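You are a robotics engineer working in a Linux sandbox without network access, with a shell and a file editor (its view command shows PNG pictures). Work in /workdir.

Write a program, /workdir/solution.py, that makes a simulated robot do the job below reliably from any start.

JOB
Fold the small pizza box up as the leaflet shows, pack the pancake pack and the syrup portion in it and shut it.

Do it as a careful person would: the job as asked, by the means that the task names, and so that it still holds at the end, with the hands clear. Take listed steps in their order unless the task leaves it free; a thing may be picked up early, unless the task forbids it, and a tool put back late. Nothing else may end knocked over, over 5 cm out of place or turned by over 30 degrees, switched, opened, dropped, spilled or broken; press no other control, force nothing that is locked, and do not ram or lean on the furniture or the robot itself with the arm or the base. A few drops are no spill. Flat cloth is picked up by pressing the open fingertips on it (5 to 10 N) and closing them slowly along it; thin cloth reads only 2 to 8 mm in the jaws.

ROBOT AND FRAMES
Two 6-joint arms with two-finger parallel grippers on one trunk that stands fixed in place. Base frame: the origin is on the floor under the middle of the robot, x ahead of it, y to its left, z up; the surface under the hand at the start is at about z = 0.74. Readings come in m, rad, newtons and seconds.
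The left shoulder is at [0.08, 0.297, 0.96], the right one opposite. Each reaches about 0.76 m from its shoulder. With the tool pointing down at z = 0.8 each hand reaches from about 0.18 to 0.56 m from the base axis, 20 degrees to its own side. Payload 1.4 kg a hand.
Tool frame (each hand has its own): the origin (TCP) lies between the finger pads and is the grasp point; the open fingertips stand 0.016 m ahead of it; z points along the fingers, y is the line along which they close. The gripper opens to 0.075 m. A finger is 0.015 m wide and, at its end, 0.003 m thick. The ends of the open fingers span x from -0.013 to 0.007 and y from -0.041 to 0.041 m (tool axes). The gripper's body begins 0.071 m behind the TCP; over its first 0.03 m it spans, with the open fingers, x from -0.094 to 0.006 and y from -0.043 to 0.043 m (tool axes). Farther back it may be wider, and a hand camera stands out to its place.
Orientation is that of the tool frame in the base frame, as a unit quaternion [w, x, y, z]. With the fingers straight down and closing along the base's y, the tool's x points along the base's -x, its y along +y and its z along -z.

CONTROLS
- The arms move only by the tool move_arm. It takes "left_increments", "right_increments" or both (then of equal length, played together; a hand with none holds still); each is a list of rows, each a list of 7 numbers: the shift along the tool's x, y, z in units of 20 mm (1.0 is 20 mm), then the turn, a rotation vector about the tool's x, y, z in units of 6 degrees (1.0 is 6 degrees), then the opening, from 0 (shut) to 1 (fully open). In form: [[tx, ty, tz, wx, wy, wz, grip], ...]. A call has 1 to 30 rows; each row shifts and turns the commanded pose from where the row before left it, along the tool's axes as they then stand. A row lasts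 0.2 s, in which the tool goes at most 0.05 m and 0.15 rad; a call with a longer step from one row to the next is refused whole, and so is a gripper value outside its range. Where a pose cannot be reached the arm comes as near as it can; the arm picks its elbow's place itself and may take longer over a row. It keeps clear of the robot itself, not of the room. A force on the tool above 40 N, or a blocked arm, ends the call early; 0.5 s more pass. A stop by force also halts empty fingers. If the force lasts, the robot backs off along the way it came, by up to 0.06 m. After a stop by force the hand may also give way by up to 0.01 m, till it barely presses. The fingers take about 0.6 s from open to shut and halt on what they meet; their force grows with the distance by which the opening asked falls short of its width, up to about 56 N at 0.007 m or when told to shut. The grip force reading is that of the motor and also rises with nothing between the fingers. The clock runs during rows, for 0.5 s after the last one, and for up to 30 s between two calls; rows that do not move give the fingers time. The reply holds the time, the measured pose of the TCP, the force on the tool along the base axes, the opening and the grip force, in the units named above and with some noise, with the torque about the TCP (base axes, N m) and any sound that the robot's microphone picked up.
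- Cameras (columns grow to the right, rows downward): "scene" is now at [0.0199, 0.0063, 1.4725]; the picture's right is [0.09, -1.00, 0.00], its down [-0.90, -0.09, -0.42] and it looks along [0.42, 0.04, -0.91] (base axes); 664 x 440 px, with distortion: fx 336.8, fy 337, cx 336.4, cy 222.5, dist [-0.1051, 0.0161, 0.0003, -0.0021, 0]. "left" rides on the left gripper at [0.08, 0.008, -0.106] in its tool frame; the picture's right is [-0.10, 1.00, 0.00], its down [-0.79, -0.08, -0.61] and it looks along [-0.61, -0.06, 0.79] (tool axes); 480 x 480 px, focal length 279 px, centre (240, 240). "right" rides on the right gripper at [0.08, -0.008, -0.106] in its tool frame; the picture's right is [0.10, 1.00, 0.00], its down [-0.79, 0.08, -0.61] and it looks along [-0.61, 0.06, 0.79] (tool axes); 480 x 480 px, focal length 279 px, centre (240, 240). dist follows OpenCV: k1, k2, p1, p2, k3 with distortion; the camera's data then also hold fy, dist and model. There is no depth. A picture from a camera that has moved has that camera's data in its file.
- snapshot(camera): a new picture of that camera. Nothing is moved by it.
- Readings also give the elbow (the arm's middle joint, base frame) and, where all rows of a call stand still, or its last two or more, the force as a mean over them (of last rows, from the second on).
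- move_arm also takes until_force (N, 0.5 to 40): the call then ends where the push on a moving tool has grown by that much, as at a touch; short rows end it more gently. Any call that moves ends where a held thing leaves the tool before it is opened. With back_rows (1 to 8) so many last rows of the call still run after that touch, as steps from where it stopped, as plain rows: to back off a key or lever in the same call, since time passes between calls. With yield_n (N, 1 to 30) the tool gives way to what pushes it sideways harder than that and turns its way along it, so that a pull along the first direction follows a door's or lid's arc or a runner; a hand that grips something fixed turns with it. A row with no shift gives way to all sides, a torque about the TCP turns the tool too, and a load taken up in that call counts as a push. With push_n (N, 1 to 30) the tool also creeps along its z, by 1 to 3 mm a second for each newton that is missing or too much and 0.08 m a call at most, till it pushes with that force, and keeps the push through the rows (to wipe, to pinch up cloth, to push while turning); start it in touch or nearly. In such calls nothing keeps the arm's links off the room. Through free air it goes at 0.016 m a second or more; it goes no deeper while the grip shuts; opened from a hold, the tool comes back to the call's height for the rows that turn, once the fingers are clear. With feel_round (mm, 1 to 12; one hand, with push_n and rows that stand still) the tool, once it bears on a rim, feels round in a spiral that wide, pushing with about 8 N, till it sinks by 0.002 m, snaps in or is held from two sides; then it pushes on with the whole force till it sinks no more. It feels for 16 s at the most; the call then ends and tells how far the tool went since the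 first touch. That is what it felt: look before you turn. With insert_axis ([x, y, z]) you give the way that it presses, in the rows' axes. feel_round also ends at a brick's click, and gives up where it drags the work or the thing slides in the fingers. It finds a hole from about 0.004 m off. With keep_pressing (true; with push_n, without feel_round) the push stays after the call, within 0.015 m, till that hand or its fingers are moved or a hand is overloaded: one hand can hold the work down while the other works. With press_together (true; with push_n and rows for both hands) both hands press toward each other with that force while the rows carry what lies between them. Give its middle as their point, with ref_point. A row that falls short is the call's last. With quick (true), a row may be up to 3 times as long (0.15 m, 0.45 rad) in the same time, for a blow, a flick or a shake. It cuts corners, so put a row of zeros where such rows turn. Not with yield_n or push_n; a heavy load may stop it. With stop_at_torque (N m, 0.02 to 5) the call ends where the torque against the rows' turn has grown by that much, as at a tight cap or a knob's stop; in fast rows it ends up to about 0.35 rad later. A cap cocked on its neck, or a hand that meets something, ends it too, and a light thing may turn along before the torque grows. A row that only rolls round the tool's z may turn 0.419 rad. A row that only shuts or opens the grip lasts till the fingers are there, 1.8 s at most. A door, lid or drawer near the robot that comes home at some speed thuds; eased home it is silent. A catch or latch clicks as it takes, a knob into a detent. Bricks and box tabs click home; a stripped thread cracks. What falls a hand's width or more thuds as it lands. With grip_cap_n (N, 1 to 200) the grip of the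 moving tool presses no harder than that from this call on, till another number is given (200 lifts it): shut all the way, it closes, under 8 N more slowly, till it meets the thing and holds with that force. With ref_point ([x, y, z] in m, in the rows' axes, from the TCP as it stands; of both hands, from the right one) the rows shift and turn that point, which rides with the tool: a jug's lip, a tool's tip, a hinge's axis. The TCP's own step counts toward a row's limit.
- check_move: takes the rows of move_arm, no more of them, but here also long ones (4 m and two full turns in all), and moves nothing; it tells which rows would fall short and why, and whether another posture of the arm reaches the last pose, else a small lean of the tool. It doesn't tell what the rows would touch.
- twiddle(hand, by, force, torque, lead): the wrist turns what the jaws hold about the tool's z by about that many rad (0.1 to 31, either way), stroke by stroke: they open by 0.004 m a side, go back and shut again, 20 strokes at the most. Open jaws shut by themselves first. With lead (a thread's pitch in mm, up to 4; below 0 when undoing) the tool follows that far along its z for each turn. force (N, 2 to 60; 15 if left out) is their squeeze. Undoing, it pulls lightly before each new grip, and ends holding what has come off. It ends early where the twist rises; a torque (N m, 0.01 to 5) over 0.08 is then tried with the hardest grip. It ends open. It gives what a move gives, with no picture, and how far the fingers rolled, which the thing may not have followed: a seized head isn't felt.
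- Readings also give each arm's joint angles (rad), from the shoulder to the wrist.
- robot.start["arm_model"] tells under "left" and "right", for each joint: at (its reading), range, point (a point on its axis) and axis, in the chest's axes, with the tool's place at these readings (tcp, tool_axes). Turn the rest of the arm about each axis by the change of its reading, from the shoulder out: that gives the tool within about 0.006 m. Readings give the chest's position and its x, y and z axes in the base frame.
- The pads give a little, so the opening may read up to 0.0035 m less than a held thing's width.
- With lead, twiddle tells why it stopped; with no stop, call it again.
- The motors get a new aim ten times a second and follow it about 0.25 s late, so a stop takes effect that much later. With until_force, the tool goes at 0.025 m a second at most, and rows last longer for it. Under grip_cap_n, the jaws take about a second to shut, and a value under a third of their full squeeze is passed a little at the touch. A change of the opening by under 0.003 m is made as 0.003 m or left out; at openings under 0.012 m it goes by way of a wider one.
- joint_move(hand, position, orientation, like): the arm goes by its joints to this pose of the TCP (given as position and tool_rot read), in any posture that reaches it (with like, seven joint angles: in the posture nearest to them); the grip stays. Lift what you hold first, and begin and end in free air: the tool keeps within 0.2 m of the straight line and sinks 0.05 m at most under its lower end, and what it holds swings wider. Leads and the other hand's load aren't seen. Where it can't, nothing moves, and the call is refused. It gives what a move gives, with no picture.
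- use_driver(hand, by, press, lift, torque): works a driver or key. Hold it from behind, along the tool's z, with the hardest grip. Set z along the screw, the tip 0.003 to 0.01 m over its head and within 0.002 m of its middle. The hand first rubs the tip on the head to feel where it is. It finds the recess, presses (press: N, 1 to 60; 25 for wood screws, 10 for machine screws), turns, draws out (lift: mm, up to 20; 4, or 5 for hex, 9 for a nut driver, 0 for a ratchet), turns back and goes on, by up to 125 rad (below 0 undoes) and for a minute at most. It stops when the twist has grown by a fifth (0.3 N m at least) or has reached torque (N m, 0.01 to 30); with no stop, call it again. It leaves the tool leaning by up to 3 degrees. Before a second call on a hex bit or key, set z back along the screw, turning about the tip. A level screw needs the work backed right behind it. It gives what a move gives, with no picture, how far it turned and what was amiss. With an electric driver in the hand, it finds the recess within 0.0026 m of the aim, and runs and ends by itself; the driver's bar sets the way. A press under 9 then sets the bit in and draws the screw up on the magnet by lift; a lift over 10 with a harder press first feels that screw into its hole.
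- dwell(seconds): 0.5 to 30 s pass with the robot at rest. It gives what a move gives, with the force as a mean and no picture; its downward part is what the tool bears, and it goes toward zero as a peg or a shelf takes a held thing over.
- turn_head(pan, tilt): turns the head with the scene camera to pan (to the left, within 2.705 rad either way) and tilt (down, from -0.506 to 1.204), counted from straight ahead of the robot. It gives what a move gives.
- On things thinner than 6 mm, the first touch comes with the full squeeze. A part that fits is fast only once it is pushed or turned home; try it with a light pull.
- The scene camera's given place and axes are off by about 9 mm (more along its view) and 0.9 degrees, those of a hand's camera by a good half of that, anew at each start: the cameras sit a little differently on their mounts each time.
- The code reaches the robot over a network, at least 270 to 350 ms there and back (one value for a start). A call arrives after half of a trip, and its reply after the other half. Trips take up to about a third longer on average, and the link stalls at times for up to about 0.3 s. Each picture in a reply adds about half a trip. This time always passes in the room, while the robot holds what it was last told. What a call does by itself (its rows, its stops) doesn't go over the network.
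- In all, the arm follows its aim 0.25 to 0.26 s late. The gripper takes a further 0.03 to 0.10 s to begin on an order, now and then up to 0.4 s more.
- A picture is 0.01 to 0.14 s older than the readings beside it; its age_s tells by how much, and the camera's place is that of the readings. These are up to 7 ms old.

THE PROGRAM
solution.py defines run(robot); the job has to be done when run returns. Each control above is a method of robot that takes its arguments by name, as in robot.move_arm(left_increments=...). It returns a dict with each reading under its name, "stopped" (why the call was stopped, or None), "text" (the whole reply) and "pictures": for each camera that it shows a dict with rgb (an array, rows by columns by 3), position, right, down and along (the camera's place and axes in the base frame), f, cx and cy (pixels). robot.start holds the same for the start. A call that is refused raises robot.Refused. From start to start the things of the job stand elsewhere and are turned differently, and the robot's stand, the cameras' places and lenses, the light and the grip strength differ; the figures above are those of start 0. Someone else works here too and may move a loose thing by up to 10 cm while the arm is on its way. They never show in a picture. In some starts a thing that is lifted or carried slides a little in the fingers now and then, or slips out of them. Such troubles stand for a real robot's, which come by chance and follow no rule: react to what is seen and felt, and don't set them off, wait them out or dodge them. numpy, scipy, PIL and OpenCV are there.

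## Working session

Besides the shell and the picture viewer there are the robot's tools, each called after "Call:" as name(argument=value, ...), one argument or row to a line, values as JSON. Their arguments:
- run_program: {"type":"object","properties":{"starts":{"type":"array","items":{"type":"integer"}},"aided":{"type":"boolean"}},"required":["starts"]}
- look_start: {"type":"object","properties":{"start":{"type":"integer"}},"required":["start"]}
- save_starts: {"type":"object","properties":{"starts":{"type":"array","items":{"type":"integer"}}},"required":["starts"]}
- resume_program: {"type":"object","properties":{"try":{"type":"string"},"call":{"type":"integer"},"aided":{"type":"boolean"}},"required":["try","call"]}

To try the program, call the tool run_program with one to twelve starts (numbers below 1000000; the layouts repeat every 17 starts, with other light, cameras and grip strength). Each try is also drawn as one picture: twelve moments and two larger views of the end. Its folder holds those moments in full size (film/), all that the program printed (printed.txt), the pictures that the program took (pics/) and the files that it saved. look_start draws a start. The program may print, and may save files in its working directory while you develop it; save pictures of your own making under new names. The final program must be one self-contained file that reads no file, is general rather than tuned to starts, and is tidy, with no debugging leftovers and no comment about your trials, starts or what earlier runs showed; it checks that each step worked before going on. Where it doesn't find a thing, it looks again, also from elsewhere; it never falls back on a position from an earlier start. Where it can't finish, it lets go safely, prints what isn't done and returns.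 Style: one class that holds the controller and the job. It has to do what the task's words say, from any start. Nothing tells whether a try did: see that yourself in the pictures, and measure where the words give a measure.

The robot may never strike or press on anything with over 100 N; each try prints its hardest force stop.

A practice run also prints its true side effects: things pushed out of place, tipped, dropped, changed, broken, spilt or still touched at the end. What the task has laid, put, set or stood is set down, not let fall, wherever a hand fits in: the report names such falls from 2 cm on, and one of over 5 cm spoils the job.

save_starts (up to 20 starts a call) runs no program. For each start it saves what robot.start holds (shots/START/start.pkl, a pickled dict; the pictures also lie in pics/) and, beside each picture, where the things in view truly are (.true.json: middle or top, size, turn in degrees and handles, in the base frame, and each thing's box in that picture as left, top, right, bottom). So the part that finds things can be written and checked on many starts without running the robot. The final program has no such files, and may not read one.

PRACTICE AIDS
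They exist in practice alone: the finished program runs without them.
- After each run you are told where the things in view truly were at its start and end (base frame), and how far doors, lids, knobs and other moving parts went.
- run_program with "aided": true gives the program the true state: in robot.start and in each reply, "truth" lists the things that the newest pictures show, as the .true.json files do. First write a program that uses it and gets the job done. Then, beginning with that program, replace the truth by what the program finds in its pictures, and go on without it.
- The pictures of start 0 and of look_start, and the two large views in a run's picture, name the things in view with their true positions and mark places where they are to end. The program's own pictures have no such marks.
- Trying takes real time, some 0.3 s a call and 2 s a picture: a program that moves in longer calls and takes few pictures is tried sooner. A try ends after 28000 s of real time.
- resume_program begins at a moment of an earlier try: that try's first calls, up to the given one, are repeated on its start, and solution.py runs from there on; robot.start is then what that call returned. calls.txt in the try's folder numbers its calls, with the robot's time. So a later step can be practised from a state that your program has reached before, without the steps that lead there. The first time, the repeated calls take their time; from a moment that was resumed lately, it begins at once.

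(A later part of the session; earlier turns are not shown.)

```bash
cd /workdir; cat d2/c_vision.py; cat d2/e1.py; sed -n 60,72p d2/y_dev.py | cut -c1-200
```

```text
# ---- Pictures. A view is a picture's lens and colour maps with the camera's true place p and axes R.
def given_pose(picture):
    u, _, v = np.linalg.svd(np.c_[picture["right"], picture["down"], picture["along"]])
    return 1000 * vec(*picture["position"]), u @ v


def project(view, points):
    """Pixels of points in the room; far outside the picture for those that the camera can't see."""
    x, y, z = np.moveaxis((points - view["p"]) @ view["R"], -1, 0)
    x, y = x / np.maximum(z, 15), y / np.maximum(z, 15)
    k1, k2, p1, p2, k3 = view.get("dist", [0] * 5)
    r = np.minimum(x * x + y * y, 2.5)
    d = 1 + r * (k1 + r * (k2 + r * k3))
    u = view["f"] * (x * d + 2 * p1 * x * y + p2 * (r + 2 * x * x)) + view["cx"] - 0.5
    v = view.get("fy", view["f"]) * (y * d + p1 * (r + 2 * y * y) + 2 * p2 * x * y) + view["cy"] - 0.5
    return np.where((z > 15)[..., None], np.stack([u, v], -1), -1e4)


def pick(image, pixels, outside=np.nan):
    flat = np.float32(pixels).reshape(-1, pixels.shape[-2], 2)
    values = [cv2.remap(np.float32(image), part, None, cv2.INTER_LINEAR, borderValue=outside) for part in np.array_split(flat, 1 + len(flat) // 30000)]
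    return np.concatenate(values).reshape(pixels.shape[:-1])


def paint(view, solids):
    """The pixels covered by convex solids, each given by points on it."""
    mask = np.zeros(view["rgb"].shape[:2], np.uint8)
    for points in solids:
        pixels = project(view, points)
        pixels = pixels[np.abs(pixels).max(1) < 5e3]
        if len(pixels) > 2:
            cv2.fillConvexPoly(mask, cv2.convexHull(np.int32(8 * pixels + 0.5)), 1, shift=3)
    return mask


def develop(view, hidden):
    """Adds the maps: log brightness, warmth of colour, brown (1) against grey (-1) with 0 for unknown, and contrast."""
    rgb = cv2.GaussianBlur(np.float32(view["rgb"]), (0, 0), 0.7)
    light, tint = np.log(rgb.mean(2) + 4), (rgb[..., 0] - rgb[..., 2]) / (rgb.sum(2) + 30)
    grey = (tint < 0.1) & (light > np.percentile(light, 40)) & (hidden == 0)
    cast, level = (np.median(tint[grey]), np.median(light[grey])) if grey.any() else (0, light.mean())
    brown = np.clip((tint - cast - 0.095) / 0.04, -1, 1)
    dark = cv2.morphologyEx(np.uint8((light < level - 0.75) & (brown < 0)), cv2.MORPH_OPEN, np.ones((4, 4)))
    unknown = cv2.dilate(dark, np.ones((5, 5))) | hidden
    contrast = np.log(cv2.GaussianBlur(sum(part ** 2 for part in np.gradient(light)), (0, 0), 0.8 if view["name"] == "scene" else 1.8) + 1e-6) / 2
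    contrast -= np.percentile(contrast[(brown > 0) | grey & (tint > cast)], 60)
    view.update(light=light, tint=np.where(unknown, np.nan, tint - cast), brown=np.where(unknown, 0, brown), hidden=hidden,
                contrast=np.where(cv2.dilate(unknown, np.ones((3, 3))), np.nan, contrast))
    return view


BALL = unit(np.array(list(itertools.product((-1, 0, 1), repeat=3)), float))
CUBE = np.array(list(itertools.product((-1, 1), repeat=3)), float)
FINGER = np.array([(x, y, z) for z, xs, ys in ((1, (-9, 7), (-1.5, 5)), (-85, (-60, 9), (-1.5, 32))) for x in xs for y in ys], float)
PALM = vec(-42, 0, -104) + CUBE * (50, 50, 17)
FINGERTIP = vec(5.3, 1.6, -0.5)  # the corner that a hand's camera sees uppermost, from the jaw's face


def edging(outline, gap=6):
    """Points along an outline, in the middle of the card's thickness, and the outward direction at each."""
    corners, points = np.c_[outline, np.full(len(outline), 1.5)], []
    for a, b in zip(corners, np.roll(corners, -1, 0)):
        n = int(np.linalg.norm(b - a) / gap)
        points += [(a + (b - a) * (i + 0.5) / n, unit(np.cross(b - a, Z))) for i in range(n)]
    return np.array(points).swapaxes(0, 1)


def fences(outline):
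    """Eight lines (a, b, c) round an outline, with a x + b y + c below zero inside."""
    corners = cv2.convexHull(np.float32(outline))[:, 0]
    out = unit(np.roll(corners, -1, 0) - corners)[:, ::-1] * (1, -1)
    return np.resize(np.c_[out, -(out * corners).sum(1)], (8, 3))


def lineage(name):
    return [name] + lineage(PANELS[name][0]) if PANELS[name][0] else []


CREASES = list(PANELS)[1:]
EDGES = {name: edging(panel[3]) for name, panel in PANELS.items()}
SLABS = {name: np.array([p + z * Z for p in np.r_[EDGES[name][0][::4], np.c_[panel[3], np.full(len(panel[3]), 1.5)]] for z in (-1.5, 1.5)])
         for name, panel in PANELS.items()}
HANGS_ON = np.array([[crease in lineage(name) for crease in CREASES] for name in PANELS for _ in EDGES[name][0]])
LEAST, MOST = dict(LID=-20, FL=-20, IW=-20), dict(IW=115)  # how far creases are bent at rest, where not from -3 to 95
# Shapes that the front wall and the lid may have sprung into.
LOCKED = dict(FW=90, WT=82, IW=98, RS=89, LS=89, RF=90, LF=90)
FRONT_SHAPES = [dict(FW=42, WT=5, IW=24), dict(FW=46, WT=25, IW=45), dict(FW=50, WT=42, IW=62, RS=77, LS=77, RF=76, LF=76), LOCKED]
LID_SHAPES = [dict(BW=wall, LID=lid) for wall, lid in ((12, 8), (30, 8), (12, 35), (32, 30), (52, 30), (30, 60), (55, 55), (40, 88), (80, 30), (87, 52), (89, 86))]
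FENCES = np.array([fences(panel[3]) for panel in PANELS.values()])
FLAT_EDGE, FLAT_OUT = (np.concatenate(part) for part in zip(*EDGES.values()))


def free_edges(gap):
    """Which points of the panels' edges have no card this far beside them in the flat blank."""
    return (FENCES @ ((FLAT_EDGE + gap * FLAT_OUT) * (1, 1, 0) + Z).T).max(1).min(0) > 0


CUT = free_edges(0.8)


def slabs(box, angle):
    return [t + SLABS[name] @ Q.T for name, (t, Q) in placements(angle, box).items()]


def rim(placed):
    """The points along the panels' edges in the room, the outward directions there, and the panels' normals."""
    return [np.concatenate(part) for part in zip(*[
        (t + EDGES[name][0] @ Q.T, EDGES[name][1] @ Q.T, np.tile(Q[:, 2], (len(EDGES[name][0]), 1))) for name, (t, Q) in placed.items()])]


def unhidden(view, placed, points):
    """Which of the points no panel hides from the camera."""
    shifts, axes = map(np.array, zip(*placed.values()))
    eye, local = ((p - shifts[:, None]) @ axes - 1.5 * Z for p in (view["p"], points))
    share = eye[..., 2:] / (eye[..., 2:] - local[..., 2:] + 1e-9)
    hit = eye + share * (local - eye)
    between = (share[..., 0] > 0) & ((1 - share[..., 0]) * np.linalg.norm(local - eye, axis=-1) > 5)
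    return ~(between & (((hit + Z) @ FENCES.swapaxes(1, 2)).max(-1) < 0)).any(0)


def outline_gaps(view, box, angle, span):
    """How many pixels farther out than expected the card's edges lie in the picture.

    On the outline this goes by where the brown ends, and in front of other card by the contrast of the cut edge.
    Returns the points, the outward directions in the picture, the gaps, which points should show on the outline,
    and a weight for each.
    """
    placed = placements(angle, box)
    middle, out, normal = rim(placed)
    sight = view["p"] - middle
    points = middle - normal * np.sign((sight * out).sum(1) * (sight * normal).sum(1))[:, None]
    pixels = project(view, points)
    across = unit(project(view, points + np.cross(normal, out)) - pixels)[:, ::-1] * (1, -1)
    across *= np.sign(((project(view, points + out) - pixels) * across).sum(1))[:, None]
    covered = pick(paint(view, slabs(box, angle)), pixels[:, None] + across[:, None] * vec(2.5, 4.5)[:, None], 1).max(1) > 0.3
    offsets = np.arange(-span - 2, span + 2.01, 0.5)
    line = across[:, None] * offsets[:, None]
    tint, contrast = pick(view["tint"], pixels[:, None] + line), pick(view["contrast"], project(view, middle)[:, None] + line)
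    profile = np.nan_to_num(np.where(covered[:, None], 0.03 * contrast[:, 2:-2], tint[:, :-4] - tint[:, 4:]))
    offsets = offsets[2:-2]
    peak = (profile * (1 - 0.3 * np.abs(offsets) / span)).argmax(1)
    height = profile[np.arange(len(profile)), peak]
    share = np.maximum(profile - height[:, None] * np.where(covered, 0.8, 0.5)[:, None], 0) * (np.abs(offsets - offsets[peak, None]) < 2.1)
    known = np.isfinite(tint[:, len(offsets) // 2 - 2:][:, :9]).all(1)
    weight = known * (height > 0.03) * np.where(covered, 0.3 * (CUT & unhidden(view, placed, middle)), 1)
    return np.where(covered[:, None], middle, points), across, share @ offsets / (share.sum(1) + 1e-9), known & ~covered, weight


def evidence(views, box, angle, crease):
    """How well the views bear out the cut edges of all that hangs on a crease."""
    placed, mine = placements(angle, box), HANGS_ON[:, CREASES.index(crease)]
    points, out, _ = (part[mine] for part in rim(placed))
    score = 0
    for view in views:
        contrast = np.nan_to_num(np.clip(pick(view["contrast"], project(view, points[None]))[0] - 0.9, -0.6, 1))
        grey = np.minimum(pick(view["brown"], project(view, (points - 4 * out)[None]), 0)[0], 0)
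        score += contrast @ (CUT[mine] & unhidden(view, placed, points)) + 2 * grey.sum()
    return score


def misfit(view, box, angle):
    """The brown that joins the box's picture but lies outside it, and the grey inside it, as a share of its area."""
    mask, margin = paint(view, slabs(box, angle)), np.ones((5, 5) if view["name"] == "scene" else (11, 11))
    brown = np.where(view["clutter"], 0, view["brown"])
    labels = cv2.connectedComponents(np.uint8(brown > 0.5) | mask)[1]
    stray = np.isin(labels, labels[mask > 0]) & (cv2.dilate(mask, margin) == 0)
    return (stray.sum() + (brown[cv2.erode(mask, margin) > 0] < -0.5).sum()) / max(mask.sum(), 100 * margin.size)


def align(views, box, angle, spread, spans):
    """Fits the box's place, its crease angles and the cameras' poses to the outlines in the views.

    `spread` holds how far each may be off: under "box" and under a camera's name (mm, degrees), under a crease's
    name in degrees. Returns the box, the angles, the share of the outline that fits, and the fit's information.
    """
    sigma = [np.r_[[spread.get("box", (0, 0))[0]] * 2, np.radians([spread.get("box", (0, 0))[1]] + [spread.get(c, 0) for c in CREASES])]]
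    sigma += [np.r_[[spread[v["name"]][0]] * 3, [np.radians(spread[v["name"]][1])] * 3, 0.4] for v in views]
    sigma, angle = np.concatenate(sigma) + 1e-6, dict(angle)
    moved, n = np.zeros(len(sigma)), 3 + len(CREASES)
    for span in spans:
        placed, rows, gaps, trust, seen = placements(angle, box), [], [], [], 0
        for i, view in enumerate(views):
            size = 1 if view["name"] == "scene" or len(views) == 1 else 2
            points, across, gap, visible, weight = outline_gaps(view, box, angle, span * size)
            found = weight > 0
            points, across, local = points[found], across[found], (points[found] - view["p"]) @ view["R"]
            pull = view["f"] / local[:, 2:] * np.c_[across, -(across * local[:, :2]).sum(1) / local[:, 2]] @ view["R"].T
            J = np.zeros((len(points), len(sigma)))
            J[:, :3] = np.c_[pull[:, :2], np.cross(points - box[0], pull)[:, 2]]
            for j, crease in enumerate(CREASES):
                (t, Q), (_, point, out, _) = placed[crease], PANELS[crease]
                J[:, 3 + j] = np.cross(points - t - Q @ vec(*point, 1.5), pull) @ np.cross(Q @ out, Q[:, 2]) * HANGS_ON[found, j]
            J[:, n + 7 * i:n + 7 * i + 7] = np.c_[-pull, -np.cross(points - view["p"], pull), visible[found]]
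            rows.append(J / size)
            gaps.append((gap - visible * moved[n + 7 * i + 6])[found] / size)
            trust.append(weight[found])
            seen += visible.sum()
        J, gap, trust, change, scale = np.concatenate(rows), np.concatenate(gaps), np.concatenate(trust), 0 * moved, max(0.6, span / 5)
        for wide in (3, 1.5, 1, 1):
            weight = 0.25 * trust / (scale ** 2 + ((gap - J @ change) / wide) ** 2)
            information = J.T @ (J * weight[:, None])
            change = np.linalg.solve(information + np.diag(sigma ** -2), J.T @ (weight * gap) - moved / sigma ** 2)
        moved += change
        box = box[0] + vec(*change[:2], 0), expm(change[2] * Z) @ box[1]
        angle.update({c: angle[c] + np.degrees(d) for c, d in zip(CREASES, change[3:])})
        for view, d in zip(views, change[n:].reshape(-1, 7)):
            view.update(p=view["p"] + d[:3], R=expm(d[3:6]) @ view["R"])
    return box, angle, (np.abs(gap - J @ change)[trust == 1] < 1.5).sum() / max(seen, 40), information


def swivel(view, box):
    """Turns a roughly known camera till the flat blank is brown just inside its outline and grey just outside."""
    local = (box[0] + np.stack([FLAT_EDGE - 9 * FLAT_OUT, FLAT_EDGE + 9 * FLAT_OUT])[:, free_edges(9)] @ box[1].T - view["p"]) @ view["R"]
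    turns = expm(np.radians(list(itertools.product(np.arange(-13.5, 14, 1.5), np.arange(-13.5, 14, 1.5), np.arange(-9, 10, 3)))))
    inner, outer = (pick(view["brown"], project(dict(view, p=0, R=np.eye(3)), ring @ turns), 0) for ring in local)
    view["R"] = view["R"] @ turns[(inner - outer).sum(1).argmax()]


def fingertip(light, guess):
    """The pixel of a dark finger's tip."""
    u, v = np.int32(guess) - 32
    patch = cv2.resize(np.exp(light[v:v + 64, u:u + 64]), None, fx=4, fy=4, interpolation=cv2.INTER_CUBIC)
    _, labels, stats, _ = cv2.connectedComponentsWithStats(np.uint8(patch < (np.percentile(patch, 2) + np.median(patch)) / 2))
    rows, columns = np.nonzero(labels == 1 + stats[1:, cv2.CC_STAT_AREA].argmax())
    top = rows < rows.min() + 12
    return vec(u, v) + (vec(columns[top].mean(), rows[top].mean()) + 0.5) / 4 - 0.5


PITCH = 4.0
PLAN = np.mgrid[0:900:PITCH, -720:720:PITCH, TABLE:TABLE + 1][..., 0].transpose(1, 2, 0)


def match(view, image, solids, pose, reach, turns):
    """The score and the pose at which convex solids on the table cover a map best, within reach of a pose."""
    plan, best = pick(image, project(view, PLAN), 0), (-9, pose)
    allowed = np.linalg.norm(PLAN - pose[0], axis=-1) < reach
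    for axes in turn(Z, turns) @ pose[1]:
        rays = [pose[0] + solid @ axes.T - view["p"] for solid in solids]
        shadows = [(view["p"] - pose[0] + ray * (TABLE - view["p"][2]) / np.minimum(ray[:, 2:], -60))[:, 1::-1] / PITCH for ray in rays]
        half = min(200, int(max(np.abs(part).max() for part in shadows)) + 6)
        shape = np.zeros((2 * half + 1,) * 2, np.uint8)
        for part in shadows:
            cv2.fillConvexPoly(shape, cv2.convexHull(np.int32(8 * (part + half) + 0.5)), 1, shift=3)
        rim = cv2.dilate(shape, np.ones((7, 7))) - shape
        score = np.where(allowed, cv2.filter2D(plan, -1, np.float32(shape / shape.sum() - rim / rim.sum()) / 2, borderType=cv2.BORDER_CONSTANT), -9)
        if score.max() > best[0]:
            best = score.max(), (PLAN.reshape(-1, 3)[score.argmax()], axes)
    return best


def find_edge(view):
    """A point of the table's near edge and the direction from there across the table."""
    reach, heading = (a.ravel() for a in np.meshgrid(np.arange(130, 420, 4.0), np.arange(-30, 30.1, 1)))
    axes = turn(Z, heading)
    light = np.where(view["hidden"], np.nan, view["light"])
    line = lambda ahead: pick(light, project(view, (reach[:, None] * X + TABLE * Z + ahead * axes[..., 0])[:, None]
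                                             + np.linspace(-360, 360, 40)[:, None] * axes[:, None, :, 1]))
    best = np.nan_to_num(np.clip(line(7) - line(-7), -0.5, 0.5)).sum(1).argmax()
    return vec(reach[best], 0, TABLE), axes[best, :, 0]


def find_leaflet(view):
    """The middle, the axes and the half sizes of the leaflet, a light sheet with brown drawings that leans back."""
    half, length, lean = 210, 297, turn(Y, 27)
    light = np.where(view["hidden"] | (view["brown"] > 0.5), np.nan, view["light"])
    rim = [(y * Y, lean @ Z, -X) for y in np.linspace(-half, half, 16)[1:-1]]
    rim += [(side * half * Y + s * lean @ Z, -side * Y, side * Y) for side in (1, -1) for s in np.linspace(10, 200, 8)]
    inner, outer = np.array([(p + 7 * a, p + 7 * b) for p, a, b in rim]).swapaxes(0, 1)
    face = np.array([y * Y + s * lean @ Z for y in np.linspace(-170, 170, 6) for s in (45, 125, 200)])
    drawings = cv2.blur(np.float32(view["brown"] > 0), (25, 25))
    best = vec(660, 50, 0)
    for reach, gap in ((vec(240, 300, 36), vec(8, 15, 3)), (vec(10, 20, 4), vec(2, 4, 1))):
        poses = best + np.array(list(itertools.product(*[np.arange(-r, r + 0.1, g) for r, g in zip(reach, gap)])))
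        axes = turn(Z, poses[:, 2])
        at = lambda image, points: pick(image, project(view, (poses * (1, 1, 0) + TABLE * Z)[:, None] + points @ axes.swapaxes(1, 2)))
        score = np.nan_to_num(np.clip(at(light, inner) - at(light, outer), -0.2, 0.2)).mean(1) / 0.2
        score += np.nan_to_num(np.minimum(at(drawings, face), 0.1)).mean(1) * 5
        best = poses[score.argmax()]
    axes = turn(Z, best[2]) @ lean
    return vec(*best[:2], TABLE) + axes @ vec(15, 0, length / 2), axes, vec(15, half, length / 2)


# The things to pack: their sizes, and points on their skins.
SIZES = {"pancake pack": vec(115, 52, 22), "syrup portion": vec(48, 48, 18)}
SKINS = {"pancake pack": (CUBE + Z) * (56, 25, 10),
         "syrup portion": np.concatenate([turn(Z, np.arange(0, 360, 30)) @ point for point in (vec(24, 0, 18), vec(20, 0, 0))])}
# Their places in the box, and the headings of the hand that sets them there.
BERTHS = {"pancake pack": (vec(-28, 6, 0), (90, -90)), "syrup portion": (vec(38, 6, 0), (180, 0))}
def experiment(j):
    j.prepare()
    for s in j.steps(): j.attempt(*s)
        t=s.tr.get('small pizza box')
        if not t: return ''
        return 'box%s y%.0f%s '%(I(s.truebox()[0][:2]),t['yaw'],' t%s z%s'%(t['tilt'],t['centre'][2]) if t['tilt'] else '')+' '.join('%s%.0f'%(k,v) for k,v in s.trueangles().items() if abs(v)>1.9)
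    def note(s,*a): out('  #',*a)
    def audit(s,rows):
        m=s.margins(rows); bad={('%s %s'%(k[0][0],k[1]) if k!='arms' else k):int(v) for k,v in m.items() if v<5}
        if bad: out('  tight',bad)
    def show(s,rows,tag,halted):
        r=s.reply; s.logs.append(dict(tag=tag,n=s.ncall,memo=s.memo(),r={k:v for k,v in r.items() if k not in('pictures','truth','text')}))
        if tag in('','travel') and not halted and 'heard' not in r: return
        o='%s[%d]'%(tag,s.ncall); c,B=s.box
        for h in rows:
            p,R=s.pose(h); o+=' %s%s e%s F%s'%(h[0],I((p-c)@B),I((p-s.aim[h][0])@B),I(-vec(*r[h+'_ft_force'])@B))
```

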